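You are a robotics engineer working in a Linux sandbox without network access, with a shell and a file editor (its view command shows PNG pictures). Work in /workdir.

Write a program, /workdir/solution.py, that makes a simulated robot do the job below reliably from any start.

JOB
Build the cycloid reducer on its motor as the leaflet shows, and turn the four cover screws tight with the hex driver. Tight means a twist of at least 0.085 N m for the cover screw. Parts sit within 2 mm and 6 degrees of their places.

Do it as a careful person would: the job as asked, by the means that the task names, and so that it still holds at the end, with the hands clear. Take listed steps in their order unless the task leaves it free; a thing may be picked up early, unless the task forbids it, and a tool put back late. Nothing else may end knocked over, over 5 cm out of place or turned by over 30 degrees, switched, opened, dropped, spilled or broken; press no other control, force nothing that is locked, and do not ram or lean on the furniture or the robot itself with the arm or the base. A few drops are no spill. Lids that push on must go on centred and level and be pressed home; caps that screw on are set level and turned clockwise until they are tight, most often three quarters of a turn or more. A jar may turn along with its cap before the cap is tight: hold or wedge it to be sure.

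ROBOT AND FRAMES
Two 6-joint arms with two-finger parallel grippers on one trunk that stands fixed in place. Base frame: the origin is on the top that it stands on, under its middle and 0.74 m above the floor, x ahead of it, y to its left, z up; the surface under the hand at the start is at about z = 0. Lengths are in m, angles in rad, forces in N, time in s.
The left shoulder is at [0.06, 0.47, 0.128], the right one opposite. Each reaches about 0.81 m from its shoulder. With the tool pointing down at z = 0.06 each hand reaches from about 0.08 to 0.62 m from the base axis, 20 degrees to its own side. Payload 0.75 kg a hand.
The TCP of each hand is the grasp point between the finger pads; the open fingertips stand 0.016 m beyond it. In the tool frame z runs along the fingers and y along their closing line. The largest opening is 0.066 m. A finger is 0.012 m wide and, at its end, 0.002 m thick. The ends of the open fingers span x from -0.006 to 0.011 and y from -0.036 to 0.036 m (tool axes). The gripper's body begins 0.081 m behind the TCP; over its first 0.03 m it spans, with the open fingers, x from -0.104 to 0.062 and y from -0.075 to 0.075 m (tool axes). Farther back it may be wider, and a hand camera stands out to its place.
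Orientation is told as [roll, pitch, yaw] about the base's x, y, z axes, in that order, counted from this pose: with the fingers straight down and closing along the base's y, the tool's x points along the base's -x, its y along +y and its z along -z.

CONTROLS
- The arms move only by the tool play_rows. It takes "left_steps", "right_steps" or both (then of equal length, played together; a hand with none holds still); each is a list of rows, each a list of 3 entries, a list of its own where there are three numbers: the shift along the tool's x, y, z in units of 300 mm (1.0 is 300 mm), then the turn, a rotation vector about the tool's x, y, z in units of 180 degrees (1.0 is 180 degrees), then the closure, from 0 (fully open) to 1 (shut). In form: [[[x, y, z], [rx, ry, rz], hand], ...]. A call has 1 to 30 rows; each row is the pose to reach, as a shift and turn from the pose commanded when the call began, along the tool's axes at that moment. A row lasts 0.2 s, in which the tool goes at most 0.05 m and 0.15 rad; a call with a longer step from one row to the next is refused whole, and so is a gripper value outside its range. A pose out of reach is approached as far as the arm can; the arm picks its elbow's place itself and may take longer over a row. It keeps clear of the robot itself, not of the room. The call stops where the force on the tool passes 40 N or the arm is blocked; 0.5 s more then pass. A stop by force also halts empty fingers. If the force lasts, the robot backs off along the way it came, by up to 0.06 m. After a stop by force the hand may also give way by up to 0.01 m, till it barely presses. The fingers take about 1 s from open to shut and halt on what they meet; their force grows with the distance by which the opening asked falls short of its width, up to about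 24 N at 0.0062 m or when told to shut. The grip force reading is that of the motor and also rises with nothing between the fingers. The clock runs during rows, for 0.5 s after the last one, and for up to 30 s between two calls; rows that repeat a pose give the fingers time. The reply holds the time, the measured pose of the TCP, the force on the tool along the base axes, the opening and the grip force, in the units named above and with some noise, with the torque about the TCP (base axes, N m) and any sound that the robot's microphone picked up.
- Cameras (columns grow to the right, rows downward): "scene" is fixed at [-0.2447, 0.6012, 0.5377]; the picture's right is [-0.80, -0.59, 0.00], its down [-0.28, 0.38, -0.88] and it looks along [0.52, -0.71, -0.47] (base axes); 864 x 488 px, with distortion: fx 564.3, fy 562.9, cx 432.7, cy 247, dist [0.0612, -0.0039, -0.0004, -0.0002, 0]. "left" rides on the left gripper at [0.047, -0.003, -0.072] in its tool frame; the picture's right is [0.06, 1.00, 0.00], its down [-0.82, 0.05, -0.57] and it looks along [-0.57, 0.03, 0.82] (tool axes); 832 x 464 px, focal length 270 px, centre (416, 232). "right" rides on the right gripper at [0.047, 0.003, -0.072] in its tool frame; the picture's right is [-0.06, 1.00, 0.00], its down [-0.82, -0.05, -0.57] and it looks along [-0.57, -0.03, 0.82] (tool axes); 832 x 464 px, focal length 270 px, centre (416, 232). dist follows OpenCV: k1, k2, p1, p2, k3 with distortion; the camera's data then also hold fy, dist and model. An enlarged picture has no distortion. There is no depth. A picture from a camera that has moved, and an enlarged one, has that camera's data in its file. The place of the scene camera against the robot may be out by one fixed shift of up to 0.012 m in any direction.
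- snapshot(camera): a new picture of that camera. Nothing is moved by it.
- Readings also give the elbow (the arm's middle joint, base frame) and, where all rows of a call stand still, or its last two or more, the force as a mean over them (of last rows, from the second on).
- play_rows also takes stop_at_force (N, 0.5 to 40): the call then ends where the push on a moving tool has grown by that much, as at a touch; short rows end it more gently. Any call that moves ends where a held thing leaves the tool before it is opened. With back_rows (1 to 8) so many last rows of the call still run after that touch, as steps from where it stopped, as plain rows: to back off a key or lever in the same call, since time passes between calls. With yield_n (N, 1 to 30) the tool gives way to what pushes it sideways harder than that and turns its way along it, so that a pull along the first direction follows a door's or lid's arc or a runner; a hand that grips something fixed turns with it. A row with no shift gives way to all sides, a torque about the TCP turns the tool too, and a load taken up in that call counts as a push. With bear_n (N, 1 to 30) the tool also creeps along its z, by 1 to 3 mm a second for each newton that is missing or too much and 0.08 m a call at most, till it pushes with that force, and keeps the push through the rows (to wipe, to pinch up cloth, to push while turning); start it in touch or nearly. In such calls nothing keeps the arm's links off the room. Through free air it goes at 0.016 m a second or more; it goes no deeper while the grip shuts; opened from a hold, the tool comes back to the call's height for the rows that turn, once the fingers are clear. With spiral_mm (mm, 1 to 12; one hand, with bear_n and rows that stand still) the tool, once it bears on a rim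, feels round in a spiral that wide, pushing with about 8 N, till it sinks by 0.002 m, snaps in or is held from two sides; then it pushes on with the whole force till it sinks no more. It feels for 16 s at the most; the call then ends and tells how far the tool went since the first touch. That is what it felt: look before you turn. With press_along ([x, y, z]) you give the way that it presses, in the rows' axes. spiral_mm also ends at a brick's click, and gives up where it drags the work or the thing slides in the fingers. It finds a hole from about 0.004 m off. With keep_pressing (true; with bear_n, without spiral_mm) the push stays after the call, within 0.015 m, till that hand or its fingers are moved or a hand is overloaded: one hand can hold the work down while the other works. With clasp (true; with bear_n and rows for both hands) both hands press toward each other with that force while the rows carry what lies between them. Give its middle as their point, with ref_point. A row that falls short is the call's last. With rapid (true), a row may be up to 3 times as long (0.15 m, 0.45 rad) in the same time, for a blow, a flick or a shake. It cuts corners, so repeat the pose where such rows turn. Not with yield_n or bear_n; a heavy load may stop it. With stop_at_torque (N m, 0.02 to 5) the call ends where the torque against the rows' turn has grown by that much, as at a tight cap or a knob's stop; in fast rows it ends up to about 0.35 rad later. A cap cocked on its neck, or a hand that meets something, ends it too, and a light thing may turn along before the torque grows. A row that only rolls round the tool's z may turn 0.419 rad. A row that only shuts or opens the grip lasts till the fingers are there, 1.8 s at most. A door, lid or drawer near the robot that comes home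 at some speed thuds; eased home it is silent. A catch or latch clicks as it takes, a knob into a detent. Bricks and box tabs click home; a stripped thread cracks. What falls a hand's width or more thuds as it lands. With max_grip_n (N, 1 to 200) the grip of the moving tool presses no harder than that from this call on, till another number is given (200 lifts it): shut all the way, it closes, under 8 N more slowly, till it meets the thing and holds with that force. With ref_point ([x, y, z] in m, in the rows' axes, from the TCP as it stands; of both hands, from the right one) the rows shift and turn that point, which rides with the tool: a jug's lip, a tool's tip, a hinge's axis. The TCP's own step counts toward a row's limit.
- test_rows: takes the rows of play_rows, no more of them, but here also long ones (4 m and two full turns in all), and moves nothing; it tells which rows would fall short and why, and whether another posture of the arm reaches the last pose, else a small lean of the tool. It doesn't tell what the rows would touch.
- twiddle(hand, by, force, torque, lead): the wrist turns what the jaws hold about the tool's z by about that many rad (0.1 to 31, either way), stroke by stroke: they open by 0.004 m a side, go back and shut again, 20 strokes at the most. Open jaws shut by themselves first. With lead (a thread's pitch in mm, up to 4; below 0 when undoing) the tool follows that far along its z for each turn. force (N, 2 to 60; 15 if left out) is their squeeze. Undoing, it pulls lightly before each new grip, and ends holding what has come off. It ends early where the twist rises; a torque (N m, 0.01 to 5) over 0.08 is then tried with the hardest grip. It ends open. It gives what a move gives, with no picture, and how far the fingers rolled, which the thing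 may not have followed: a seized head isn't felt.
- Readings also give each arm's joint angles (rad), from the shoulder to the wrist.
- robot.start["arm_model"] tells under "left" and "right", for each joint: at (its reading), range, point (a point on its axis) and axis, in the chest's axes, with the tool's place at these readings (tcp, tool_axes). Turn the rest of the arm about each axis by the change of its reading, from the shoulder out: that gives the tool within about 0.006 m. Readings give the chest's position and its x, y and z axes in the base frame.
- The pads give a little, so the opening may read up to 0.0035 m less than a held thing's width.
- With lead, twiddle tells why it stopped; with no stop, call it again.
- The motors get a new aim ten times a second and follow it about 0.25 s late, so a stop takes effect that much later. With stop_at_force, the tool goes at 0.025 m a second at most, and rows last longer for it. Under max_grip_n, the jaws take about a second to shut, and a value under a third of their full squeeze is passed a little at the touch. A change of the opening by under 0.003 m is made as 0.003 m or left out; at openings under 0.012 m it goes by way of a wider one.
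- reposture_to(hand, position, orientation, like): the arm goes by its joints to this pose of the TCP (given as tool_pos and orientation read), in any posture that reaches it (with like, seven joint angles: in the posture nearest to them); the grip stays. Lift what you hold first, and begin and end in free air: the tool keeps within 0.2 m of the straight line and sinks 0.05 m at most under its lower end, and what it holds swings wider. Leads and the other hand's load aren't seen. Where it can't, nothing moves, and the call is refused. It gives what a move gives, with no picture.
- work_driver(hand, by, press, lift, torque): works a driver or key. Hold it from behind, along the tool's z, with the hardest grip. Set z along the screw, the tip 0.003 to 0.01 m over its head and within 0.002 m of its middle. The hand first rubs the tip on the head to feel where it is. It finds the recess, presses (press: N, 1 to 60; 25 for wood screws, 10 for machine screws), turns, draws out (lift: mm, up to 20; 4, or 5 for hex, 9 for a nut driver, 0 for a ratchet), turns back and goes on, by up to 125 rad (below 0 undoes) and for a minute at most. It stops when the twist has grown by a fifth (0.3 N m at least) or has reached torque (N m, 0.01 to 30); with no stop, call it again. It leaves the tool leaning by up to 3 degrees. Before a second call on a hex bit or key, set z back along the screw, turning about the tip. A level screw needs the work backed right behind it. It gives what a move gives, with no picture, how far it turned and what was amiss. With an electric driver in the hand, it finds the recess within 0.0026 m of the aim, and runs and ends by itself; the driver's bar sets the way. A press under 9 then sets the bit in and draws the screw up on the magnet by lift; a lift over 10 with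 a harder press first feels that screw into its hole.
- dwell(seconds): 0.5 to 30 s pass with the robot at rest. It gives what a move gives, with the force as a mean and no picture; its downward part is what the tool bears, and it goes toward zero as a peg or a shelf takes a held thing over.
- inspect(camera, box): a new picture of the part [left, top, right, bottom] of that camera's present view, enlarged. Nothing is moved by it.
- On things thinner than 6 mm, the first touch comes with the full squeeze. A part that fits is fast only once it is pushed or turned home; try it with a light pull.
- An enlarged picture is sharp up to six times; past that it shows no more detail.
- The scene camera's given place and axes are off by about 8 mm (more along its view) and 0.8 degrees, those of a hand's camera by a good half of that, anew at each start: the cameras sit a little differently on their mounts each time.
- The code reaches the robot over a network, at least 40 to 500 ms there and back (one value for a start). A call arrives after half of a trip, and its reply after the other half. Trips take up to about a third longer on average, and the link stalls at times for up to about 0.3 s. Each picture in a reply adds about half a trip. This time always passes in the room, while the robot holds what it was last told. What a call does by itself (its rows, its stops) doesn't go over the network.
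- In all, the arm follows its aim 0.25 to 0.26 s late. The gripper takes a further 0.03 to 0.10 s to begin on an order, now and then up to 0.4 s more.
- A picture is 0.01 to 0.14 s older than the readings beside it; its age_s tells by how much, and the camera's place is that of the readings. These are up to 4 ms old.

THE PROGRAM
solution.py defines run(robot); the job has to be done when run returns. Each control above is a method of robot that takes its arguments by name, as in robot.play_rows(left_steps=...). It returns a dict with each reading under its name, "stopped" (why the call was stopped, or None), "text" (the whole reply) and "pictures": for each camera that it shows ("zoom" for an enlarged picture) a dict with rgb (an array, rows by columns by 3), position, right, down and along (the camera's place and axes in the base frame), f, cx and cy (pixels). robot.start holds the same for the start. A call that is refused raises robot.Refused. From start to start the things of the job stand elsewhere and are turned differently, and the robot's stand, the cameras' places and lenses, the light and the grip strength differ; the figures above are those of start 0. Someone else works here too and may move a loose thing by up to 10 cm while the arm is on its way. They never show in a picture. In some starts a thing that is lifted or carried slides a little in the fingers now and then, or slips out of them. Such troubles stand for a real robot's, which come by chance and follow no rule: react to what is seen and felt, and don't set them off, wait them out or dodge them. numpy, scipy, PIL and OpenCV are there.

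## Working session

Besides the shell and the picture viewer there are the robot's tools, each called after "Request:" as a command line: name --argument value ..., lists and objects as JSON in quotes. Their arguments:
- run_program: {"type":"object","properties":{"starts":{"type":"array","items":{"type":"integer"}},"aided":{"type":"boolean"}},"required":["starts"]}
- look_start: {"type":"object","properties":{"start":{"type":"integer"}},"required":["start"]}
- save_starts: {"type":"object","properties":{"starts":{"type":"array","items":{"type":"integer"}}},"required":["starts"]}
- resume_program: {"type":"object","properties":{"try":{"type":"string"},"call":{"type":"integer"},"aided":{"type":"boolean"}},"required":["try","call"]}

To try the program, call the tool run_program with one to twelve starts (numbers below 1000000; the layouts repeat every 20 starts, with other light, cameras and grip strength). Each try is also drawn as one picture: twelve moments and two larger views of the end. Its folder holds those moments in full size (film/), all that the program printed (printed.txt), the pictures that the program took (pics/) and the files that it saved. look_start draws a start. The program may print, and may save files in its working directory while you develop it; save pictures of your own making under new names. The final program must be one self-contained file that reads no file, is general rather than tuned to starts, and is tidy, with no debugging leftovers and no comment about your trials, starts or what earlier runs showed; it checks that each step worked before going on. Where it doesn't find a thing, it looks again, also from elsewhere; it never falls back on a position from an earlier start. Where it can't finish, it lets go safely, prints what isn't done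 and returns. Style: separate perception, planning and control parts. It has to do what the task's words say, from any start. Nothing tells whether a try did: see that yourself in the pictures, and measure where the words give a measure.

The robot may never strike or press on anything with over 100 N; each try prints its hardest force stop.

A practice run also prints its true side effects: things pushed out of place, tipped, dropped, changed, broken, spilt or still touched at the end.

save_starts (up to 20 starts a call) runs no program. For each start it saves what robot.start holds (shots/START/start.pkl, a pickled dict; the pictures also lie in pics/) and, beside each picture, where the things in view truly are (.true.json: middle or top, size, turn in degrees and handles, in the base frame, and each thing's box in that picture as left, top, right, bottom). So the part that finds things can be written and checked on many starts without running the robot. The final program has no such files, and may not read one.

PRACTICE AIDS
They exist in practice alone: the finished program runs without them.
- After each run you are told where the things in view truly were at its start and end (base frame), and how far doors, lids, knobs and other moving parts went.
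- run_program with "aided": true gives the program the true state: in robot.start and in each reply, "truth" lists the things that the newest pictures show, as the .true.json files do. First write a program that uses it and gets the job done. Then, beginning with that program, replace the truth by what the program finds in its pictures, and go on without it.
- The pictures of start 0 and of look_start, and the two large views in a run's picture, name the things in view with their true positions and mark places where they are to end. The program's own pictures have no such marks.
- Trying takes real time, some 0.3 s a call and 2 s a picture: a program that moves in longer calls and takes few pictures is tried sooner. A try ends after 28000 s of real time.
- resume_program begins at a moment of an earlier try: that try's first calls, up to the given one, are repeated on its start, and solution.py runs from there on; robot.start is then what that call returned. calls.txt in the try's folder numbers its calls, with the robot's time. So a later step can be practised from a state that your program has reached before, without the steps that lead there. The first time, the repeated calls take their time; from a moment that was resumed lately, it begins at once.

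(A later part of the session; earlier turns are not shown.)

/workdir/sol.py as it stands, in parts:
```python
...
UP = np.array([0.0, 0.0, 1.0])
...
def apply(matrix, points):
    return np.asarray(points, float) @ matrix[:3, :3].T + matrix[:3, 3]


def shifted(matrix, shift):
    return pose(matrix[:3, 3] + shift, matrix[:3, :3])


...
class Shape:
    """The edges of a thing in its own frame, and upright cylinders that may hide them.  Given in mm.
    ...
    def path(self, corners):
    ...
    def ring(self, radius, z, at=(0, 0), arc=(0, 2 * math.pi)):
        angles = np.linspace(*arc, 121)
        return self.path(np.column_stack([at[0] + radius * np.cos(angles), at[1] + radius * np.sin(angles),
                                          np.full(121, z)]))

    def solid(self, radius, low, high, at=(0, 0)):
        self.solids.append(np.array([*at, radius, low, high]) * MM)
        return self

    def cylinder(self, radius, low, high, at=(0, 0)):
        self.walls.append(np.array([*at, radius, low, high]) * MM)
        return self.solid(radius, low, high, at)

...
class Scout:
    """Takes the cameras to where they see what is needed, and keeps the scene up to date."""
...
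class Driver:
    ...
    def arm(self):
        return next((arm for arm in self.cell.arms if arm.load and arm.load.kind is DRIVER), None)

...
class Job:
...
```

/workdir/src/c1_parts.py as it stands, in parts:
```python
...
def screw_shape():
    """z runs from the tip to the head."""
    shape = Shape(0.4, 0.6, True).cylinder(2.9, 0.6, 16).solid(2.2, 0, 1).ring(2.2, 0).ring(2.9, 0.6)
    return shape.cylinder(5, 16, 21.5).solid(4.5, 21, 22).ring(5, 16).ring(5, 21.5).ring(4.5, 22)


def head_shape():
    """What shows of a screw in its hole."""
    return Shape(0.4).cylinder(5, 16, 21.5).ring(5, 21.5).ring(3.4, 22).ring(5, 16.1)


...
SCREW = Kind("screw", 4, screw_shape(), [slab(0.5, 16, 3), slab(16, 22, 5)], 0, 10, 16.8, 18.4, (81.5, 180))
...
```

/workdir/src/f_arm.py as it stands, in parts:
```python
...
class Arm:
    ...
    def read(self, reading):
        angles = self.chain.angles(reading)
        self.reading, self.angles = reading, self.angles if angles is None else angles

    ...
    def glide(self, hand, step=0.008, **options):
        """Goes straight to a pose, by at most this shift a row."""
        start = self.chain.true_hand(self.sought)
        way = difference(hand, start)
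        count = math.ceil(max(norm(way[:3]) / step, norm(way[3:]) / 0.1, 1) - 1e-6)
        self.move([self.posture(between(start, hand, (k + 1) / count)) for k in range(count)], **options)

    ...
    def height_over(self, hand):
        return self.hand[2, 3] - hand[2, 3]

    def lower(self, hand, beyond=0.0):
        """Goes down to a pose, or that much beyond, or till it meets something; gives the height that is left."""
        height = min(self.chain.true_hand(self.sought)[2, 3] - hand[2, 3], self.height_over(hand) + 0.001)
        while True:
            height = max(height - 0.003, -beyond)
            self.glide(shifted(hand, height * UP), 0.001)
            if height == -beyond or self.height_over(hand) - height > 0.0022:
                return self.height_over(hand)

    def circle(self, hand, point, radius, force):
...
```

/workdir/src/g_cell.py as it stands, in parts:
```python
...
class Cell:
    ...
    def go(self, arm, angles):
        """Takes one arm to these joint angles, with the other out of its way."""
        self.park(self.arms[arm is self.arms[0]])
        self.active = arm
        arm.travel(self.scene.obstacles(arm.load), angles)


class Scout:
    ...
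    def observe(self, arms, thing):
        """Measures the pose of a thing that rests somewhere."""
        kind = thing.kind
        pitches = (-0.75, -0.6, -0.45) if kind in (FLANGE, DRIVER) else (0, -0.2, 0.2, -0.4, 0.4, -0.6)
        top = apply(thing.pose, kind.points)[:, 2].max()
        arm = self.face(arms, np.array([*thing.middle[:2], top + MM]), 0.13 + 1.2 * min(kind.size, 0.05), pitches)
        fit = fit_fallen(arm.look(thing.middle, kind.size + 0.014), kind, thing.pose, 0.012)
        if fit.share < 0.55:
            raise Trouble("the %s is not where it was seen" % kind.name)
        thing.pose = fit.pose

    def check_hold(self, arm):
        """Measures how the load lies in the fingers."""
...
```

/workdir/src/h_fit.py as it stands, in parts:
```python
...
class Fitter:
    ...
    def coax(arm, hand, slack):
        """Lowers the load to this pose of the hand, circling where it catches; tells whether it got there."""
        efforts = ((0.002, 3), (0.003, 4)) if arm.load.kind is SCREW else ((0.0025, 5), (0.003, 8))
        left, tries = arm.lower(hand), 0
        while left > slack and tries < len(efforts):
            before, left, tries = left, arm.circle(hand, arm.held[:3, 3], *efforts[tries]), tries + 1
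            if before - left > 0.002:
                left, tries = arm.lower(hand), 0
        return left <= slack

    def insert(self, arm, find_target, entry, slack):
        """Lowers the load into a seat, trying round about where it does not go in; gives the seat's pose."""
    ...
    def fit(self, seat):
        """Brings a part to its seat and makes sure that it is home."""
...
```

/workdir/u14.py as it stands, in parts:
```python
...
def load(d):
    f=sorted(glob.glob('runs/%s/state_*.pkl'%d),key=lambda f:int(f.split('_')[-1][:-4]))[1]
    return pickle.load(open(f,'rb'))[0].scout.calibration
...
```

```bash
cd /workdir; cat src/i_drive.py src/z_run.py dev.py build.py
```

```text
# ======================================================================================
# Control: driving the screws
# ======================================================================================

THREAD_PITCH = 1.0 * MM
TIGHT_TORQUE = 0.15

# Where the bit's tip was once it was set, whether it sat in the socket while turning, the yaw that
# it reached, and whether the twist stopped it there.
Stroke = collections.namedtuple("Stroke", "tip engaged yaw stopped")


class Driver:
    """Works the hex driver stroke by stroke."""

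    def __init__(self, cell, scout, fitter):
        self.cell, self.scene, self.scout, self.fitter = cell, cell.scene, scout, fitter
        self.first_hold = None

    @property
    def arm(self):
        return next((arm for arm in self.cell.arms if arm.load and arm.load.kind is DRIVER), None)

    def slipped(self):
        moved = inverse(self.first_hold) @ self.arm.held
        return angle_between(moved[:3, 2], UP) > 7 * DEG or abs(moved[2, 3]) > 0.012

    def span(self, screw):
        return stroke_span(self.scene.obstacles(self.scene.tool), self.arm.chain, self.arm.held, screw.top)

    def equip(self, screws):
        """Sees to it that an arm holds the driver in a way that suits the first of these screws."""
        if self.arm and (self.slipped() or not self.span(screws[0])):
            self.stow()
        if not self.arm:
            tool, heads, arms = self.scene.tool, [screw.top for screw in screws], self.cell.arms
            self.scout.observe(sorted(arms, key=lambda arm: norm(arm.chain.shoulder - tool.middle)), tool)
            plan = plan_driver(self.scene.obstacles(tool), arms, tool.pose, heads, self.cell.setbacks)
            if plan.arm is None:
                raise Trouble("no way to bring the driver to the screw")
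            self.first_hold = inverse(plan.grasp.hand)
            self.fitter.take(plan.arm, tool, plan.grasp)
            self.scout.check_hold(plan.arm)
            self.first_hold = plan.arm.held

    def stow(self):
        """Puts the driver back into its stand as it stood."""
        arm, tool, home = self.arm, self.scene.tool, self.scene.tool.pose
        self.cell.go(arm, arm.posture(shifted(home, (STAND_DEPTH + CLEAR) * UP) @ inverse(arm.held)))
        self.fitter.insert(arm, lambda: home, STAND_DEPTH, 0.004)
        self.fitter.release(arm)
        self.fitter.check_seat(arm, tool, home, [0])

    def sight(self, screw, yaw):
        """Measures a screw's head from beside the driver; gives its top, and its height over the tight place."""
        arm, motor = self.arm, self.scene.fixtures["motor"]
        hand = pose(screw.top, rot_z(yaw)) @ inverse(arm.held)
        ahead = unit((screw.top - apply(hand, arm.mount[:3, 3])) * (1, 1, 0))
        self.cell.go(arm, arm.posture(shifted(hand, 0.022 * UP - 0.03 * ahead + 0.014 * np.cross(UP, ahead))))
        self.scout.check_hold(arm)
        place = pose([*apply(inverse(motor), screw.top)[:2], TIGHT_HEIGHT])
        tight = self.scout.sight(arm, place)
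        fit = fit_seated(arm.look(screw.top, 0.02), SCREW, tight, np.arange(0, 0.008, 0.0015))
        if fit.share < 0.35:
            raise Trouble("a screw's head is not to be seen")
        height = fit.pose[2, 3] - tight[2, 3]
        screw.pose = motor @ shifted(place, height * UP)
        return apply(fit.pose, SCREW.height * UP), height

    def postures(self, top, stations, held=None):
        """For each (yaw, height of the tip over the head), the arm's joint angles."""
        grasp = inverse(self.arm.held if held is None else held)
        return [self.arm.posture(pose(top + height * UP, rot_z(yaw)) @ grasp) for yaw, height in stations]

    def stroke(self, top, start, end):
        """Sets the bit into the socket, turns it clockwise from start toward end and draws it out."""
        arm = self.arm
        arm.sink(pose(top, rot_z(start)) @ inverse(arm.held), 0.004)
        self.scout.check_hold(arm)
        bit, arm.sought = arm.held[:3, 3], arm.angles
        stations = [(start, z * MM) for z in (3, 1, -1, -2, -2)] + [(start + a * DEG, -2 * MM) for a in (0, 3, 1, -2, -5)]
        arm.move(self.postures(top, stations), np.r_[0, 0, 0, 3, 7, [10] * 5], bit)
        tip = apply(arm.hand, bit)
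        inside = top[2] - tip[2] > 0.002
        held = straightened(arm.held, self.first_hold, 0.4) if inside else arm.held
        yaws, stopped = np.linspace(start - 5 * DEG, end, math.ceil((start - end) / 0.12))[1:], False
        try:
            arm.move(self.postures(top, [(yaw, -2 * MM) for yaw in yaws], held), 6 if inside else 10, bit,
                     stop_at_torque=TIGHT_TORQUE)
        except Stopped as stop:
            if "torque" not in str(stop):
                raise
            middle = (start + end) / 2
            end, stopped = middle + wrap(heading((arm.hand @ held)[:3, 0]) - middle), True
        engaged = top[2] - apply(arm.hand, bit)[2] > 0.002
        arm.move(self.postures(top, [(end + 2 * DEG, z * MM) for z in (-2, -2, 2, 6, 10, 14)]), np.r_[4, [0] * 5], bit)
        return Stroke(tip, engaged, end, stopped)

    def work(self, top, low, high):
        """Makes strokes between these yaws for as long as that goes well; True once the twist has stopped two in a row."""
        self.cell.go(self.arm, self.postures(top, [(high, 0.016)])[0])
        start, stops, misses = high, 0, 0
        for _ in range(45):
            stroke = self.stroke(top + MISSES[misses], start, low)
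            if stroke.engaged:
                stops, misses = stops + 1 if stroke.stopped else 0, 0
                drawn = 0.4 * (stroke.tip - top) * (1, 1, 0) if top[2] - stroke.tip[2] > 0.001 else 0
                top = top + drawn - (start - stroke.yaw) / (2 * math.pi) * THREAD_PITCH * UP
            else:
                misses += 1
            if stops == 2 or misses == 5 or self.slipped():
                break
            start = high - (high - stroke.yaw - 4 * DEG) % SIXTH
            yaws = np.linspace(stroke.yaw, start, math.ceil(abs(start - stroke.yaw) / 0.135) + 1)
            self.arm.move(self.postures(top, [(yaw, 0.015) for yaw in yaws]))
        return stops == 2

    def tighten(self, screws):
        """Turns the first of these screws till the twist stops the hand and the head is seen to be down."""
        screw, stopped = screws[0], False
        for _ in range(8):
            self.equip(screws)
            span = self.span(screw)
            if not span:
                raise Trouble("no room to turn the driver")
            top, height = self.sight(screw, span[1])
            if stopped and height < 0.0012:
                screw.tight = True
                return
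            stopped = self.work(top, *span)
        raise Trouble("a screw does not get tight")


# ======================================================================================
# The job
# ======================================================================================


class Job:
    def __init__(self, robot):
        self.robot, self.cell = robot, Cell(robot)
        self.scene, self.scout = self.cell.scene, Scout(self.cell)
        self.fitter = Fitter(self.cell, self.scout)
        self.driver = Driver(self.cell, self.scout, self.fitter)
        self.unsure = False

    def persist(self, step, tries):
        """Runs a step; after trouble it backs off and tries again."""
        for _ in range(tries):
            try:
                return step()
            except (Trouble, self.robot.Refused) as trouble:
                print("Trying again, since", trouble)
                with contextlib.suppress(Trouble, self.robot.Refused):
                    self.back_off()
        raise Trouble("too many tries")

    def back_off(self):
        """Remembers where it went wrong, and lifts the hand off whatever it touches."""
        arm, self.unsure = self.cell.active, True
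        self.cell.setbacks.append((arm, arm.hand))
        if arm.load and arm.opening < 0.6 * arm.load.kind.width:
            self.scene.things.remove(arm.load)
            arm.load = None
        if not arm.load:
            arm.grip(max(arm.opening, FULL_OPENING * (1 - arm.closure)) + PLAY * (arm.closure == 1))
        if arm.hand[2, 3] < 0.25:
            arm.rise(HOVER)

    def empty_hands(self):
        for arm in self.cell.arms:
            if arm is self.driver.arm:
                self.driver.stow()
            elif arm.load:
                plan = self.cell.planner(arm.load).put_away(arm)
                if plan.arm is None:
                    raise Trouble("no place to set the %s down" % arm.load.kind.name)
                self.fitter.set_down(arm, plan.target)

    def fit_next(self, kind):
        self.empty_hands()
        if self.unsure or not self.scene.loose(kind):
            self.scene.find_parts(self.scout.views(self.scout.survey()))
            self.unsure = False
        if not self.scene.loose(kind):
            raise Trouble("no %s is to be seen" % kind.name)
        self.fitter.fit(self.scene.next_seat(kind))

    def build(self):
        self.persist(self.scout.get_bearings, 3)
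        for kind in PARTS:
            while len(self.scene.seated(kind)) < kind.count:
                self.cell.setbacks.clear()
                self.persist(lambda: self.fit_next(kind), 10)
        screws = [screw for screw in self.scene.seated(SCREW) if not screw.tight]
        while screws:
            self.persist(lambda: self.driver.tighten(screws), 6)
            screws.pop(0)

    def leave(self):
        self.empty_hands()
        for arm in sorted(self.cell.arms, key=lambda arm: arm is not self.cell.active):
            self.cell.park(arm)

    def undone(self):
        missing = ["%d of %d %s not fitted" % (kind.count - len(self.scene.seated(kind)), kind.count, kind.name)
                   for kind in PARTS if len(self.scene.seated(kind)) < kind.count]
        slack = SCREW.count - sum(screw.tight for screw in self.scene.seated(SCREW))
        return (missing + ["%d screws not tight" % slack] * (slack > 0)
                + ["the %s still in the hand" % arm.load.kind.name for arm in self.cell.arms if arm.load])


def run(robot):
    job = Job(robot)
    with contextlib.suppress(Trouble):
        job.build()
    with contextlib.suppress(Trouble):
        job.persist(job.leave, 4)
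    print("Not done: " + "; ".join(job.undone()) if job.undone() else "The reducer is built and its screws are tight.")
"""dev harness: logs, overlays, resumable state"""
import os,sys,pickle,time,traceback,copy
import sol
from sol import *
from s3 import NAMES
np.set_printoptions(linewidth=200,suppress=True,precision=1)
def mmdeg(t): return np.round(np.asarray(t)*[1000,1000,1000,57.3,57.3,57.3],1)
G=dict(calls=0,t=0,truth=[],n=0,depth=0,t0=time.time(),reply=None,trouble=0)
def log(*a):
    with open('log.txt','a') as f: print('[%d %.0fs]'%(G['calls'],G['t'])+' '*G['depth'],*a,file=f)
class Spy:
    def __init__(s,r): s.r=r;s.start=r.start;s.Refused=r.Refused
    def __getattr__(s,k):
        if k.startswith('__'): raise AttributeError(k)
        def f(**kw):
            G['calls']+=1;r=getattr(s.r,k)(**kw);G['t']=r.get('time',G['t'])
            if 'truth' in r and r.get('pictures'): G['truth']=r['truth']
            if 'left_force' in r: G['reply']=r
            x=[l for l in r['text'].split('\n') if l and not l.startswith(('stops so far','time','left_','right_','chest','left joints','right joints'))]
            if x and k!='inspect': log('TEXT',k,' | '.join(x)[:300])
            return r
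        return f
def overlay(view,shape,T,im=None,col=(255,0,255),r=12):
    im=view.rgb[...,::-1].copy() if im is None else im
    cs,_=cv2.findContours(view.blocked,cv2.RETR_LIST,cv2.CHAIN_APPROX_SIMPLE);cv2.drawContours(im,cs,-1,(0,160,255),1)
    _,px,_=visible_edges(view,shape,T)
    for u in px: cv2.circle(im,tuple(np.round((u-0.5)*16).astype(int).tolist()),r,col,-1,cv2.LINE_AA,4)
    return im
def vstate(s):
    d={k:v for k,v in s.__dict__.items() if k not in('colours','_blurred','rgb','blocked')}
    d['jpg']=cv2.imencode('.jpg',s.rgb,[1,97,cv2.IMWRITE_JPEG_SAMPLING_FACTOR,cv2.IMWRITE_JPEG_SAMPLING_FACTOR_444])[1];d['png']=cv2.imencode('.png',s.blocked)[1];return d
def vload(s,d):
    s.__dict__.update(d);s.rgb=cv2.imdecode(s.__dict__.pop('jpg'),1);s.blocked=cv2.imdecode(s.__dict__.pop('png'),0);s._blurred={}
View.__getstate__=vstate;View.__setstate__=vload
def kind_named(n): return getattr(sol,n.upper())
Kind.__reduce__=lambda s:(kind_named,(s.name,))
def terr(kind,T):
    c=apply(T,kind.middle);ts=[t for t in G['truth'] if NAMES.get(t['name'])==kind.name]
    if not ts: return ''
    t=min(ts,key=lambda t:norm(c-t['centre']));s='true-err %s'%((c-t['centre'])*1000)
    if kind.period and kind is not DRIVER: s+=' yaw %.1f'%(wrap(heading(T[:3,0])-(t['yaw']+{'cam':0,'cover':0}.get(kind.name,30))*DEG,kind.period)/DEG)
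    return s+' tilt %s'%t['tilt']
nest=[0]
def spyfit(name,describe):
    old=getattr(sol,name)
    def f(*a,**kw):
        nest[0]+=1;t=time.process_time()
        try: r=old(*a,**kw)
        finally: nest[0]-=1
        if nest[0]==0:
            G['n']+=1;view,shape,guess,kind=describe(*a);os.makedirs('fits',exist_ok=True);fn='fits/%03d_%s%s'%(G['n'],name[4:],'_'+kind.name if kind else '')
            cv2.imwrite(fn+'.jpg',overlay(view,shape,r.pose));pickle.dump((name,a,kw,r.pose,G['truth']),open(fn+'.pkl','wb'))
            c=kind.middle if kind else np.zeros(3)
            log(fn[5:],'%.2f/%d'%(r.share,r.count),mmdeg(difference(r.pose@pose(c),guess@pose(c))),terr(kind,r.pose) if kind else '','%.1fs'%(time.process_time()-t))
        return r
    setattr(sol,name,f)
def spy(cls,name,before=None,after=None):
    old=getattr(cls,name)
    def f(*a,**kw):
        if before: log(name,before(*a,**kw))
        G['depth']+=1
        try: r=old(*a,**kw)
        finally: G['depth']-=1
        if after: log(name,'->',after(r,*a,**kw))
        return r
    setattr(cls,name,f)
def force(A): return 'F%s'%G['reply'][A.side+'_force']
def lean(H): return 'lean %.0f'%(math.acos(min(1,-H[2,2]))/DEG)
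def install():
    spyfit('fit_fingers',lambda v,h,o:(v,finger_shape(o),h,None))
    spyfit('fit_motor',lambda v,s,g,*r:(v,s,g,None))
    spyfit('fit_resting',lambda v,k,p,*a:(v,k.shape,p,k))
    spyfit('fit_fallen',lambda v,k,p,*a:(v,k.shape,p,k))
    spyfit('fit_held',lambda v,k,h,g,*a:(v,k.shape,h@g,k))
    spyfit('fit_assembly',lambda v,s,m,*a:(v,s,m,None))
    spyfit('fit_seated',lambda v,k,s,*a:(v,head_shape() if k is SCREW else k.shape,s,k))
    spy(Arm,'sink',after=lambda r,A,H,h:'%s trim %s'%(mmdeg(difference(A.hand,shifted(H,h*UP))),A.trim[:3]*1000))
    spy(Arm,'lower',after=lambda r,A,H,*a:'%s %s'%(mmdeg(difference(A.hand,H)),force(A)))
    spy(Arm,'circle',after=lambda r,A,H,*a:'%s %s %s'%(mmdeg(difference(A.hand,H)),force(A),a[1:]))
    spy(Arm,'push',after=lambda r,A,H,*a:'%s %s'%(mmdeg(difference(A.hand,H)),force(A)))
    spy(Fitter,'take',lambda s,A,t,g:'%s %s at %s %s cost %.1f'%(A.side,t.kind.name,np.round(t.middle*1000),lean(t.pose@g.hand),g.cost),lambda r,s,A,*a:'w %.1f'%(A.opening*1000))
    spy(Fitter,'set_down',lambda s,A,T:T[:3,3]*1000)
    spy(Fitter,'insert',lambda s,A,*a:'%s %s'%(A.side,lean(A.hand)))
    spy(Fitter,'press_home',lambda s,t,*a:'',lambda r,*a:r.side)
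    spy(Fitter,'fit',lambda s,seat:'===== %s %d'%(seat.kind.name,len(s.scene.seated(seat.kind))))
    spy(Scene,'find_parts',after=lambda r,s,v:'%s'%{k.name:len(s.loose(k)) for k in PARTS if s.loose(k)})
    spy(Scene,'find_fixtures',after=lambda r,s,v:'%s %s'%(r,{k:(np.round(p[:2,3]*1000).tolist(),round(heading(p[:3,0])/DEG)) for k,p in s.fixtures.items()}))
    spy(Driver,'stroke',after=lambda r,s,top,a,b,*x:'%.0f>%.0f tip %s %s end %.0f %s top %.1f held %s T %s'%(a/DEG,b/DEG,(r.tip-top)*1000,r.engaged,r.yaw/DEG,'STOP'*r.stopped,top[2]*1000,mmdeg(pose_twist(inverse(s.first_hold)@s.arm.held))[[0,1,2,4]],[t['foot_top_z'][1] for t in G['truth'] if t['name']=='cover screw' and norm(np.array(t['centre'][:2])-top[:2])<.018]))
    spy(Driver,'stow',lambda s:'')
    spy(Driver,'tighten',lambda s,sc:'===== %d left'%len(sc))
    old=Job.back_off
    def back_off(s):
        G['trouble']+=1;log('TROUBLE',repr(sys.exc_info()[1]));
        if G['trouble']>G.get('max_trouble',99): raise SystemExit_()
        return old(s)
    Job.back_off=back_off
    oldp=Job.persist
    def persist(s,step,tries):
        r=s.robot;s.robot=None
        for A in s.cell.arms: A.robot=None
        pickle.dump((s,G['n']),open('state_%d.pkl'%G['calls'],'wb'));s.robot=r
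        for A in s.cell.arms: A.robot=r
        if G.get('until') and G['until'](s): raise SystemExit_()
        return oldp(s,step,tries)
    Job.persist=persist
class SystemExit_(Exception): pass
def go(robot,state=None,body=None,**kw):
    G.update(kw);install();robot=Spy(robot)
    try:
        if state is None: sol.run(robot)
        else:
            job,G['n']=pickle.load(open(state,'rb'));job.robot=robot
            for A in job.cell.arms: A.robot=robot
            G['calls']=int(state.split('_')[-1][:-4])
            if body: body(job)
            else:
                job.scout.get_bearings=lambda:None;Job_=sol.Job;sol.Job=lambda r:job
                sol.run(robot)
    except SystemExit_: print('stopped by dev')
    except Exception: log(traceback.format_exc());print(traceback.format_exc()[-600:])
    print('calls',G['calls'],'sim %.0f'%G['t'],'real %.0f'%(time.time()-G['t0']),'troubles',G['trouble'])
import glob,sys
src=''.join(open(f).read() for f in sorted(glob.glob('/workdir/src/*.py')))
open('/workdir/sol.py','w').write(src.rstrip()+'\n')
```

```bash
cd /workdir; grep -n "===== screw" -A70 runs/044_start16/log.txt | cut -c1-190 | head -110
```

```text
220:[523 785s] fit ===== screw 0
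221-[526 789s]  088_fallen_screw 0.75/234 [ 0.4 -1.5 -3.3 -0.  -0.  -2.3] true-err [-19.9  -4.8  -2.8] tilt 81 0.1s
222-[526 789s] TROUBLE Trouble('no way to bring the screw to its seat')
223-[553 821s] find_parts -> {'screw': 4}
224:[553 821s] fit ===== screw 0
225-[556 828s]  089_fallen_screw 0.76/229 [-0.7 -3.2 -4.  -0.  -0.1 -2.4] true-err [-21.   -6.   -3.5] tilt 81 0.1s
226-[556 828s] TROUBLE Trouble('no way to bring the screw to its seat')
227-[582 860s] find_parts -> {'screw': 4}
228:[582 860s] fit ===== screw 0
229-[586 871s]  090_fallen_screw 0.95/212 [-1.3 -0.8 -0.5 -0.  -0.  -2.3] true-err [-21.4  -3.9   0.1] tilt 81 0.1s
230-[586 871s]  take right screw at [ 367. -181.    4.] lean 40 cost 0.0
231-[589 875s]   091_resting_screw 0.99/162 [-1.5  1.6  0.2 -0.  -0.1  0.2] true-err [-22.9  -2.3   0.3] tilt 81 0.0s
232-[592 879s]   sink -> [ 0.5 -0.1  0.8  0.  -0.   0.2] trim [-0.7  0.6 -0.5]
233-[597 885s]   lower -> [-0.1  0.3  2.7  0.1 -0.2 -0. ] F[3.0, -0.1, 9.2]
234-[599 888s]  take -> w 8.6
235-[600 893s]  insert right lean 42
236-[601 893s]   092_held_screw 0.82/119 [-1.  -0.4  0.1  1.  -0.4  0. ] true-err [-19.3  -3.2  -1.3] tilt 3 0.0s
237-[602 893s]   093_assembly 0.51/651 [-0.5  0.1  1.3 -0.8  0.2 -0.5]  0.2s
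238-[605 897s]   sink -> [ 0.6  0.7  0.8 -0.  -0.2  0.1] trim [-1.   0.2 -0.1]
239-[608 900s]   lower -> [ 0.3  0.4  5.4  0.3 -0.4 -0.1] F[-0.4, -2.1, 5.0]
240-[609 905s]   circle -> [-0.5  0.1  5.5  0.1 -0.1 -0.2] F[4.3, 8.4, 3.3] (0.002, 3)
241-[610 910s]   circle -> [-0.4  0.5  5.5  0.1  0.1 -0.2] F[5.4, 9.4, 5.6] (0.003, 4)
242-[612 911s]   094_held_screw 0.96/120 [-0.3 -0.1  0.5 -0.6  1.1 -0. ] true-err [-19.2  -2.2  -1. ] tilt 2 0.0s
243-[613 911s]   095_assembly 0.54/677 [-0.4  0.3  1.1 -0.7  0.2 -0.5]  0.2s
244-[616 915s]   sink -> [-0.6  0.7 -0.4  0.1 -0.1  0.4] trim [-1.   0.5 -1.2]
245-[619 918s]   lower -> [ 0.5  0.9  6.2  0.5 -0.3 -0. ] F[0.1, 2.3, 6.7]
246-[620 923s]   circle -> [-0.6 -0.1  6.3  0.2 -0.  -0.1] F[2.4, 1.8, 0.5] (0.002, 3)
247-[621 928s]   circle -> [ 0.2  0.2  6.3  0.4 -0.1 -0.1] F[4.8, 8.9, 4.5] (0.003, 4)
248-[623 929s]   096_held_screw 0.96/121 [-0.1 -0.1  0.2 -0.6  0.7 -0. ] true-err [-19.9  -2.2  -0.7] tilt 2 0.0s
249-[624 929s]   097_assembly 0.54/659 [-0.7  0.3  1.3 -0.6  0.2 -0.4]  0.2s
250-[627 932s]   sink -> [ 0.4  0.1  0.2 -0.  -0.1  0. ] trim [-1.4  1.3 -1.6]
251-[631 937s]   lower -> [ 0.8  0.3  0.9  0.3 -0.1  0.1] F[-0.3, 0.0, 5.7]
252-[635 941s]  098_seated_screw 0.97/197 [ 0.5  0.7 -4.1 -0.7  0.7 -0. ] true-err [-19.1  -2.9  -2.5] tilt 0 0.0s
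253:[635 941s] fit ===== screw 1
254-[639 953s]  099_fallen_screw 0.87/217 [ 0.5  0.7 -3.3  0.  -0.   2.2] true-err [-17.5  -2.5  -2.8] tilt 81 0.1s
255-[639 953s]  take left screw at [228. 105.   1.] lean 0 cost 1.0
256-[642 958s]   100_resting_screw 0.73/224 [-0.   0.7 -0.8 -0.   0.  -0. ] true-err [-17.6  -1.8  -3.6] tilt 81 0.0s
257-[645 962s]   sink -> [ 0.5  0.9 -0.4  0.1 -0.2  0.2] trim [ 0.7 -0.9 -0. ]
258-[650 968s]   lower -> [-0.   0.3  0.7  0.1  0.   0. ] F[-1.2, 1.2, 7.8]
259-[652 970s]  take -> w 8.4
260-[652 970s]  set_down [129.1  40.    2.9]
261-[656 978s]   sink -> [ 0.7  0.4  0.3 -0.2 -0.2 -0.1] trim [ 0.9 -1.7  0.5]
262-[659 982s]   lower -> [-0.  -0.7 -1.8 -0.2 -0.  -0.1] F[-0.3, -1.6, 3.5]
263-[665 989s]  101_fallen_screw 0.72/225 [ -2.5   1.2  -3.2  -0.   -0.  -31.5] true-err [-17.5  -2.8  -2.7] tilt 81 0.1s
264-[665 989s]  take left screw at [137.  41.   1.] lean 0 cost 0.0
265-[668 997s]   102_resting_screw 0.95/215 [-0.5  0.1 -0.1 -0.  -0.  -0. ] true-err [-18.   -2.7  -2.7] tilt 81 0.0s
266-[671 1000s]   sink -> [ 0.4 -0.9  1.5 -0.2 -0.  -0.1] trim [ 0.1 -1.3  0.4]
267-[676 1006s]   lower -> [-0.8 -0.5 -0.2 -0.2 -0.1  0.2] F[-0.3, 2.8, 1.9]
268-[678 1009s]  take -> w 8.5
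269-[678 1009s]  set_down [130.6 115.4   2.9]
270-[682 1014s]   sink -> [-0.3  0.1 -1.2  0.   0.1 -0.1] trim [ 1.4 -1.   0.5]
271-[685 1018s]   lower -> [ 0.4  0.4 -1.9  0.1  0.  -0. ] F[-0.3, -1.8, 4.1]
272-[691 1028s]  103_fallen_screw 0.69/228 [-1.1 -3.4 -4.8 -0.  -0.1 -6.9] true-err [-17.1  -3.4  -4.3] tilt 81 0.1s
273-[691 1028s] TROUBLE Trouble('no way to bring the screw to its seat')
274-[718 1060s] find_parts -> {'screw': 3}
275:[718 1060s] fit ===== screw 1
276-[720 1066s]  104_fallen_screw 0.93/216 [ 2.4  3.1 -3.7  0.   0.   8.1] true-err [-15.5  -0.3  -3.2] tilt 81 0.1s
277-[720 1066s] TROUBLE Trouble('no way to bring the screw to its seat')
278-[746 1097s] find_parts -> {'screw': 3}
279:[746 1097s] fit ===== screw 1
280-[748 1102s]  105_fallen_screw 0.91/218 [-0.4  0.6 -3.4  0.   0.   8. ] true-err [-17.7  -2.8  -2.9] tilt 81 0.1s
281-[748 1102s]  take left screw at [138. 107.   1.] lean 0 cost 0.0
282-[751 1108s]   106_resting_screw 0.95/214 [-0.3  0.5  0.5  0.   0.   0.1] true-err [-18.   -2.3  -2.3] tilt 81 0.0s
283-[754 1111s]   sink -> [-0.1 -0.1 -0.9 -0.  -0.   0. ] trim [ 0.9 -1.   0.1]
284-[759 1117s]   lower -> [-0.5 -0.1 -0.6 -0.3  0.1  0. ] F[-0.9, 0.3, 1.3]
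285-[761 1120s]  take -> w 8.9
286-[761 1120s]  set_down [130.6 115.4   2.9]
287-[765 1125s]   sink -> [-0.6  0.8 -0.7  0.3  0.2  0.2] trim [ 1.6 -1.  -0.1]
288-[768 1128s]   lower -> [-0.4  0.4 -2.3 -0.   0.2  0.1] F[0.0, -1.2, 3.5]
289-[774 1136s]  107_fallen_screw 0.90/218 [-1.8 -3.7 -3.4  0.   0.   2.2] true-err [-17.8  -2.7  -2.8] tilt 81 0.1s
290-[774 1136s]  take left screw at [138. 106.   1.] lean 0 cost 0.0
291-[777 1141s]   108_resting_screw 0.95/215 [-0.1  0.8  0.3  0.   0.   0.1] true-err [-17.9  -1.9  -2.5] tilt 81 0.0s
292-[780 1145s]   sink -> [-0.1 -0.2  0.6 -0.3 -0.  -0.1] trim [ 1.3 -1.1  0.3]
293-[785 1151s]   lower -> [-0.3 -0.5 -0.8  0.1  0.2 -0.1] F[0.0, -0.3, 1.3]
294-[787 1154s]  take -> w 8.5
295-[787 1154s]  set_down [130.6 115.4   2.9]
296-[791 1159s]   sink -> [ 0.6  0.8 -0.1 -0.3  0.1  0.2] trim [ 1.1 -0.9 -0. ]
297-[794 1162s]   lower -> [ 0.8  0.8 -2.5  0.  -0.   0.1] F[0.2, -0.5, 3.5]
298-[800 1170s]  109_fallen_screw 0.89/217 [-1.9 -0.8 -3.4 -0.  -0.  -4.8] true-err [-17.9  -2.8  -2.9] tilt 80 0.1s
299-[800 1170s]  take left screw at [138. 109.   1.] lean 0 cost 0.0
300-[803 1176s]   110_resting_screw 0.94/215 [-0.2  0.5  0.1 -0.  -0.   0.4] true-err [-18.1  -2.4  -2.8] tilt 80 0.0s
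301-[806 1180s]   sink -> [-0.6  0.8 -0.4  0.  -0.1  0.1] trim [ 0.6 -1.1 -0.1]
302-[811 1185s]   lower -> [-0.9  1.1 -0.3  0.1  0.   0.2] F[-0.5, 6.8, 0.7]
303-[813 1188s]  take -> w 8.8
304-[813 1188s]  set_down [130.6 115.4   2.9]
305-[817 1193s]   sink -> [-0.2  0.   0.2 -0.  -0.   0. ] trim [ 1.5 -1.6  0.3]
306-[820 1196s]   lower -> [ 0.  -0.5 -2.  -0.3  0.  -0.4] F[0.5, -0.8, 3.7]
307-[826 1204s]  111_fallen_screw 0.92/218 [-1.  -1.7 -3.4  0.   0.   0.7] true-err [-18.   -2.7  -2.9] tilt 81 0.1s
308-[826 1204s]  take left screw at [139. 108.   1.] lean 0 cost 0.0
309-[829 1209s]   112_resting_screw 0.95/215 [-0.   0.6  0.5  0.   0.   0. ] true-err [-18.   -2.1  -2.4] tilt 81 0.0s
310-[832 1213s]   sink -> [-0.4  0.  -0.4 -0.1  0.2  0. ] trim [ 1.  -1.5 -0.1]
311-[837 1219s]   lower -> [-0.1 -0.5 -0.6 -0.1 -0.   0.3] F[0.7, -1.7, 5.4]
312-[839 1222s]  take -> w 8.7
313-[839 1222s]  set_down [130.6 115.4   2.9]
314-[843 1227s]   sink -> [ 0.   0.1 -1.2 -0.1  0.1 -0. ] trim [ 1.2 -1.3 -0.1]
315-[846 1231s]   lower -> [ 0.1  0.2 -2.4 -0.1  0.   0.1] F[0.2, -1.6, 4.0]
316-[849 1234s] TROUBLE Trouble('no way to bring the screw to its seat')
317-[877 1270s] find_parts -> {'screw': 3}
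318:[877 1270s] fit ===== screw 1
319-[879 1276s]  113_fallen_screw 0.79/231 [ 1.1  1.7 -3.2 -0.  -0.  -0.2] true-err [-17.1  -1.1  -2.6] tilt 81 0.1s
320-[879 1276s]  take left screw at [139. 110.   1.] lean 0 cost 0.0
321-[883 1287s]   114_resting_screw 0.78/217 [ 0.1 -1.5 -0.8  0.   0.   0.7] true-err [-16.9  -2.6  -3.4] tilt 81 0.0s
322-[886 1291s]   sink -> [-0.2  0.9  0.2 -0.1  0.1  0.2] trim [ 1.7 -1.2  0.1]
323-[891 1297s]   lower -> [-0.1  0.5  0.2 -0.1  0.1  0.2] F[-0.9, 1.3, 6.5]
324-[893 1300s]  take -> w 8.6
325-[893 1300s]  set_down [239.1 220.    2.9]
326-[897 1306s]   sink -> [-0.8  0.9  0.1  0.1 -0.  -0.1] trim [ 1.  -1.8  0.5]
327-[900 1309s]   lower -> [-0.8  0.5 -2.2  0.2  0.  -0. ] F[-0.2, -0.1, 3.3]
328-[906 1316s]  115_fallen_screw 0.72/224 [-3.1 -0.3 -2.   0.  -0.   0.8] true-err [-17.1  -3.3  -1.5] tilt 81 0.1s
329-[906 1316s]  take left screw at [247. 220.   3.] lean 0 cost 0.0
```

```bash
cd /workdir; python3 - <<'E'
import re
def sub(f,a,b,n=1):
    s=open(f).read(); assert a in s,(f,a); open(f,'w').write(s.replace(a,b,n))
sub('src/c1_parts.py','''    shape = Shape(0.4, 0.6, True).cylinder(2.9, 0.6, 16).solid(2.2, 0, 1).ring(2.2, 0).ring(2.9, 0.6)
    return shape.cylinder(5, 16, 21.5).solid(4.5, 21, 22).ring(5, 16).ring(5, 21.5).ring(4.5, 22)''',
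'''    shape = Shape(0.4, 0.8, True).cylinder(2.72, 1, 16).solid(2.35, 0, 1).ring(2.35, 0)
    return shape.cylinder(4.85, 16, 21.5).solid(4.6, 21, 21.6).ring(4.85, 16).ring(4.6, 21.6)''')
sub('src/c1_parts.py','Shape(0.4).cylinder(5, 16, 21.5).ring(5, 21.5).ring(3.4, 22).ring(5, 16.1)','Shape(0.4).cylinder(4.88, 16, 21.5).ring(4.88, 21.5).ring(3.4, 22).ring(4.88, 16.1)')
sub('src/g_cell.py','''        thing.pose = fit.pose

    def check_hold''','''        thing.pose = shifted(fit.pose, max(-apply(fit.pose, kind.points)[:, 2].min(), 0) * UP)

    def check_hold''')
sub('src/f_arm.py','''            height = max(height - 0.003, -beyond)
            self.glide(shifted(hand, height * UP), 0.001)
            if height == -beyond or self.height_over(hand) - height > 0.0022:
                return self.height_over(hand)
''','''            height, before = max(height - 0.003, -beyond), self.height_over(hand)
            self.glide(shifted(hand, height * UP), 0.001)
            left = self.height_over(hand)
            if height == -beyond or left - height > (0.0033 if before - left < 0.0012 else 0.005):
                return left
''')
sub('src/h_fit.py','''        efforts = ((0.002, 3), (0.003, 4)) if arm.load.kind is SCREW else ((0.0025, 5), (0.003, 8))
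''','''        efforts = () if arm.load.kind is SCREW else ((0.0025, 5), (0.003, 8))
''')
E
python3 build.py; cat > solution.py <<'E'
import sys,os; sys.path.insert(0,'/workdir')
import dev
def run(robot):
    S={2:580,4:647,7:526,16:523}
    n=int(os.getcwd().split('start')[-1].split('_')[0])
    dev.go(robot,state='/workdir/runs/044_start%d/state_%d.pkl'%(n,S[n]),max_trouble=5)
E
ls runs | tail -8; head -3 runs/044_start16/calls.txt
```

```text
042_start5
043_start1
043_start3
043_start5
044_start16
044_start2
044_start4
044_start7
1 0.8 s reposture_to
2 4.3 s play_rows
3 5.1 s reposture_to
```

Request:
resume_program --try "044_start7" --call 526 --aided true

```text
start 7: the program ran to its end; ended at 740 s after 0 calls; force stops 0; side effects: none; picture: runs/045_start7/film.png
truly, at the start (base frame, m): ring roller middle [0.289, 0.204, 0.008], turned 95.0 degrees; ring roller middle [0.105, 0.031, 0.008], turned 150.0 degrees; ring roller middle [0.254, 0.285, 0.008], turned 132.0 degrees; ring roller middle [0.25, 0.156, 0.008], turned -78.0 degrees; ring roller middle [0.198, -0.041, 0.008], turned 46.0 degrees; ring roller middle [0.399, 0.146, 0.008], turned -45.0 degrees; ring roller middle [0.218, 0.205, 0.008], turned -95.0 degrees; eccentric cam middle [0.174, 0.303, 0.009], turned 152.0 degrees; cycloid disc middle [0.36, 0.274, 0.009], turned -89.0 degrees; output flange middle [0.18, 0.121, 0.025], turned -137.0 degrees; output bearing middle [0.403, -0.097, 0.006], turned -155.0 degrees; reducer cover middle [0.366, -0.41, 0.01], turned -76.0 degrees; cover screw middle [0.342, -0.152, 0.004], turned 65.0 degrees; cover screw middle [0.145, -0.05, 0.004], turned -11.0 degrees; cover screw middle [0.451, -0.193, 0.004],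 turned 16.0 degrees; cover screw middle [0.262, -0.106, 0.004], turned -166.0 degrees
truly, at the end (base frame, m): ring roller middle [0.301, 0.06, 0.068], turned 82.0 degrees; ring roller middle [0.32, -0.024, 0.068], turned 120.0 degrees; ring roller middle [0.285, -0.007, 0.068], turned 114.0 degrees; ring roller middle [0.339, 0.06, 0.068], turned -78.0 degrees; ring roller middle [0.363, 0.03, 0.068], turned -66.0 degrees; ring roller middle [0.277, 0.03, 0.068], turned -98.0 degrees; cycloid disc middle [0.32, 0.018, 0.069], turned -91.0 degrees; output flange middle [0.32, 0.02, 0.086], turned -149.0 degrees; output bearing middle [0.32, 0.02, 0.088], turned -154.0 degrees; reducer cover middle [0.32, 0.021, 0.096], turned 0.0 degrees; cover screw middle [0.342, -0.152, 0.004], turned 65.0 degrees; cover screw middle [0.145, -0.05, 0.004], turned -11.0 degrees; cover screw middle [0.451, -0.193, 0.004], turned 16.0 degrees; cover screw middle [0.262, -0.106, 0.004], turned -166.0 degrees; stubby hex driver middle [0.285, -0.205, 0.067], turned -90.0 degrees; leaflet middle [0.579, 0.044, 0.133], turned -89.0 degrees
back (most recent call last):
  File "/workdir/dev.py", line 118, in go
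    sol.run(robot)
    ~~~~~~~^^^^^^^
  File "/workdir/sol.py", line 2059, in run
    job.build()
    ~~~~~~~~~^^
  File "/workdir/sol.py", line 2033, in build
    self.persist(self.scout.get_bearings, 3)
    ~~~~~~~~~~~~^^^^^^^^^^^^^^^^^^^^^^^^^^^^
  File "/workdir/dev.py", line 101, in persist
    pickle.dump((s,G['n']),open('state_%d.pkl'%G['calls'],'wb'));s.robot=r
    ~~~~~~~~~~~^^^^^^^^^^^^^^^^^^^^^^^^^^^^^^^^^^^^^^^^^^^^^^^^^
_pickle.PicklingError: Can't pickle <class 'sol.Job'>: it's not the same object as sol.Job

calls 526 sim 0 real 734 troubles 0
```

```bash
cd /workdir; python3 - <<'E'
s=open('dev.py').read()
a=s.index("                job.scout.get_bearings=lambda:None");b=s.index("    except SystemExit_: print")
s=s[:a]+"""                Scout.get_bearings=lambda s:None;Job.__new__=lambda c,*a:job if a else object.__new__(c);Job.__init__=lambda s,r:None
                sol.run(robot)
"""+s[b:]
open('dev.py','w').write(s)
E
tail -16 dev.py; grep -n "2.72" src/c1_parts.py; cat solution.py
```

```text
class SystemExit_(Exception): pass
def go(robot,state=None,body=None,**kw):
    G.update(kw);install();robot=Spy(robot)
    try:
        if state is None: sol.run(robot)
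        else:
            job,G['n']=pickle.load(open(state,'rb'));job.robot=robot
            for A in job.cell.arms: A.robot=robot
            G['calls']=int(state.split('_')[-1][:-4])
            if body: body(job)
            else:
                Scout.get_bearings=lambda s:None;Job.__new__=lambda c,*a:job if a else object.__new__(c);Job.__init__=lambda s,r:None
                sol.run(robot)
    except SystemExit_: print('stopped by dev')
    except Exception: log(traceback.format_exc());print(traceback.format_exc()[-600:])
    print('calls',G['calls'],'sim %.0f'%G['t'],'real %.0f'%(time.time()-G['t0']),'troubles',G['trouble'])
73:    shape = Shape(0.4, 0.8, True).cylinder(2.72, 1, 16).solid(2.35, 0, 1).ring(2.35, 0)
import sys,os; sys.path.insert(0,'/workdir')
import dev
def run(robot):
    S={2:580,4:647,7:526,16:523}
    n=int(os.getcwd().split('start')[-1].split('_')[0])
    dev.go(robot,state='/workdir/runs/044_start%d/state_%d.pkl'%(n,S[n]),max_trouble=5)
```

Request:
resume_program --try "044_start7" --call 526 --aided true

```text
start 7: the program ran to its end; ended at 1322 s after 459 calls; force stops 0; side effects: none; picture: runs/046_start7/film.png
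truly, at the start (base frame, m): ring roller middle [0.289, 0.204, 0.008], turned 95.0 degrees; ring roller middle [0.105, 0.031, 0.008], turned 150.0 degrees; ring roller middle [0.254, 0.285, 0.008], turned 132.0 degrees; ring roller middle [0.25, 0.156, 0.008], turned -78.0 degrees; ring roller middle [0.198, -0.041, 0.008], turned 46.0 degrees; ring roller middle [0.399, 0.146, 0.008], turned -45.0 degrees; ring roller middle [0.218, 0.205, 0.008], turned -95.0 degrees; eccentric cam middle [0.174, 0.303, 0.009], turned 152.0 degrees; cycloid disc middle [0.36, 0.274, 0.009], turned -89.0 degrees; output flange middle [0.18, 0.121, 0.025], turned -137.0 degrees; output bearing middle [0.403, -0.097, 0.006], turned -155.0 degrees; reducer cover middle [0.366, -0.41, 0.01], turned -76.0 degrees; cover screw middle [0.342, -0.152, 0.004], turned 65.0 degrees; cover screw middle [0.145, -0.05, 0.004], turned -11.0 degrees; cover screw middle [0.451, -0.193, 0.004], turned 16.0 degrees; cover screw middle [0.262, -0.106, 0.004], turned -166.0 degrees
truly, at the end (base frame, m): ring roller middle [0.301, 0.06, 0.068], turned 82.0 degrees; ring roller middle [0.32, -0.024, 0.068], turned 120.0 degrees; ring roller middle [0.285, -0.007, 0.068], turned 114.0 degrees; ring roller middle [0.339, 0.06, 0.068], turned -78.0 degrees; ring roller middle [0.354, -0.007, 0.068], turned 14.0 degrees; ring roller middle [0.277, 0.03, 0.068], turned -98.0 degrees; cycloid disc middle [0.32, 0.018, 0.069], turned -91.0 degrees; output flange middle [0.32, 0.02, 0.086], turned -149.0 degrees; output bearing middle [0.32, 0.02, 0.088], turned -154.0 degrees; reducer cover middle [0.32, 0.02, 0.096], turned 0.0 degrees; cover screw middle [0.372, -0.032, 0.094], turned -149.0 degrees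; cover screw middle [0.268, 0.072, 0.094], turned -91.0 degrees; cover screw middle [0.372, 0.072, 0.094], turned -167.0 degrees; cover screw middle [0.264, -0.034, 0.104], turned 157.0 degrees; stubby hex driver middle [0.285, -0.205, 0.067], turned -90.0 degrees; leaflet middle [0.579, 0.044, 0.133], turned -89.0 degrees
Trying again, since the screw is not on its seat
Trying again, since the fingers met something above the screw
Trying again, since the screw is not on its seat
Trying again, since no way to bring the screw to its seat
Trying again, since no way to bring the screw to its seat
Trying again, since no way to bring the screw to its seat
stopped by dev
calls 985 sim 1322 real 641 troubles 6
```

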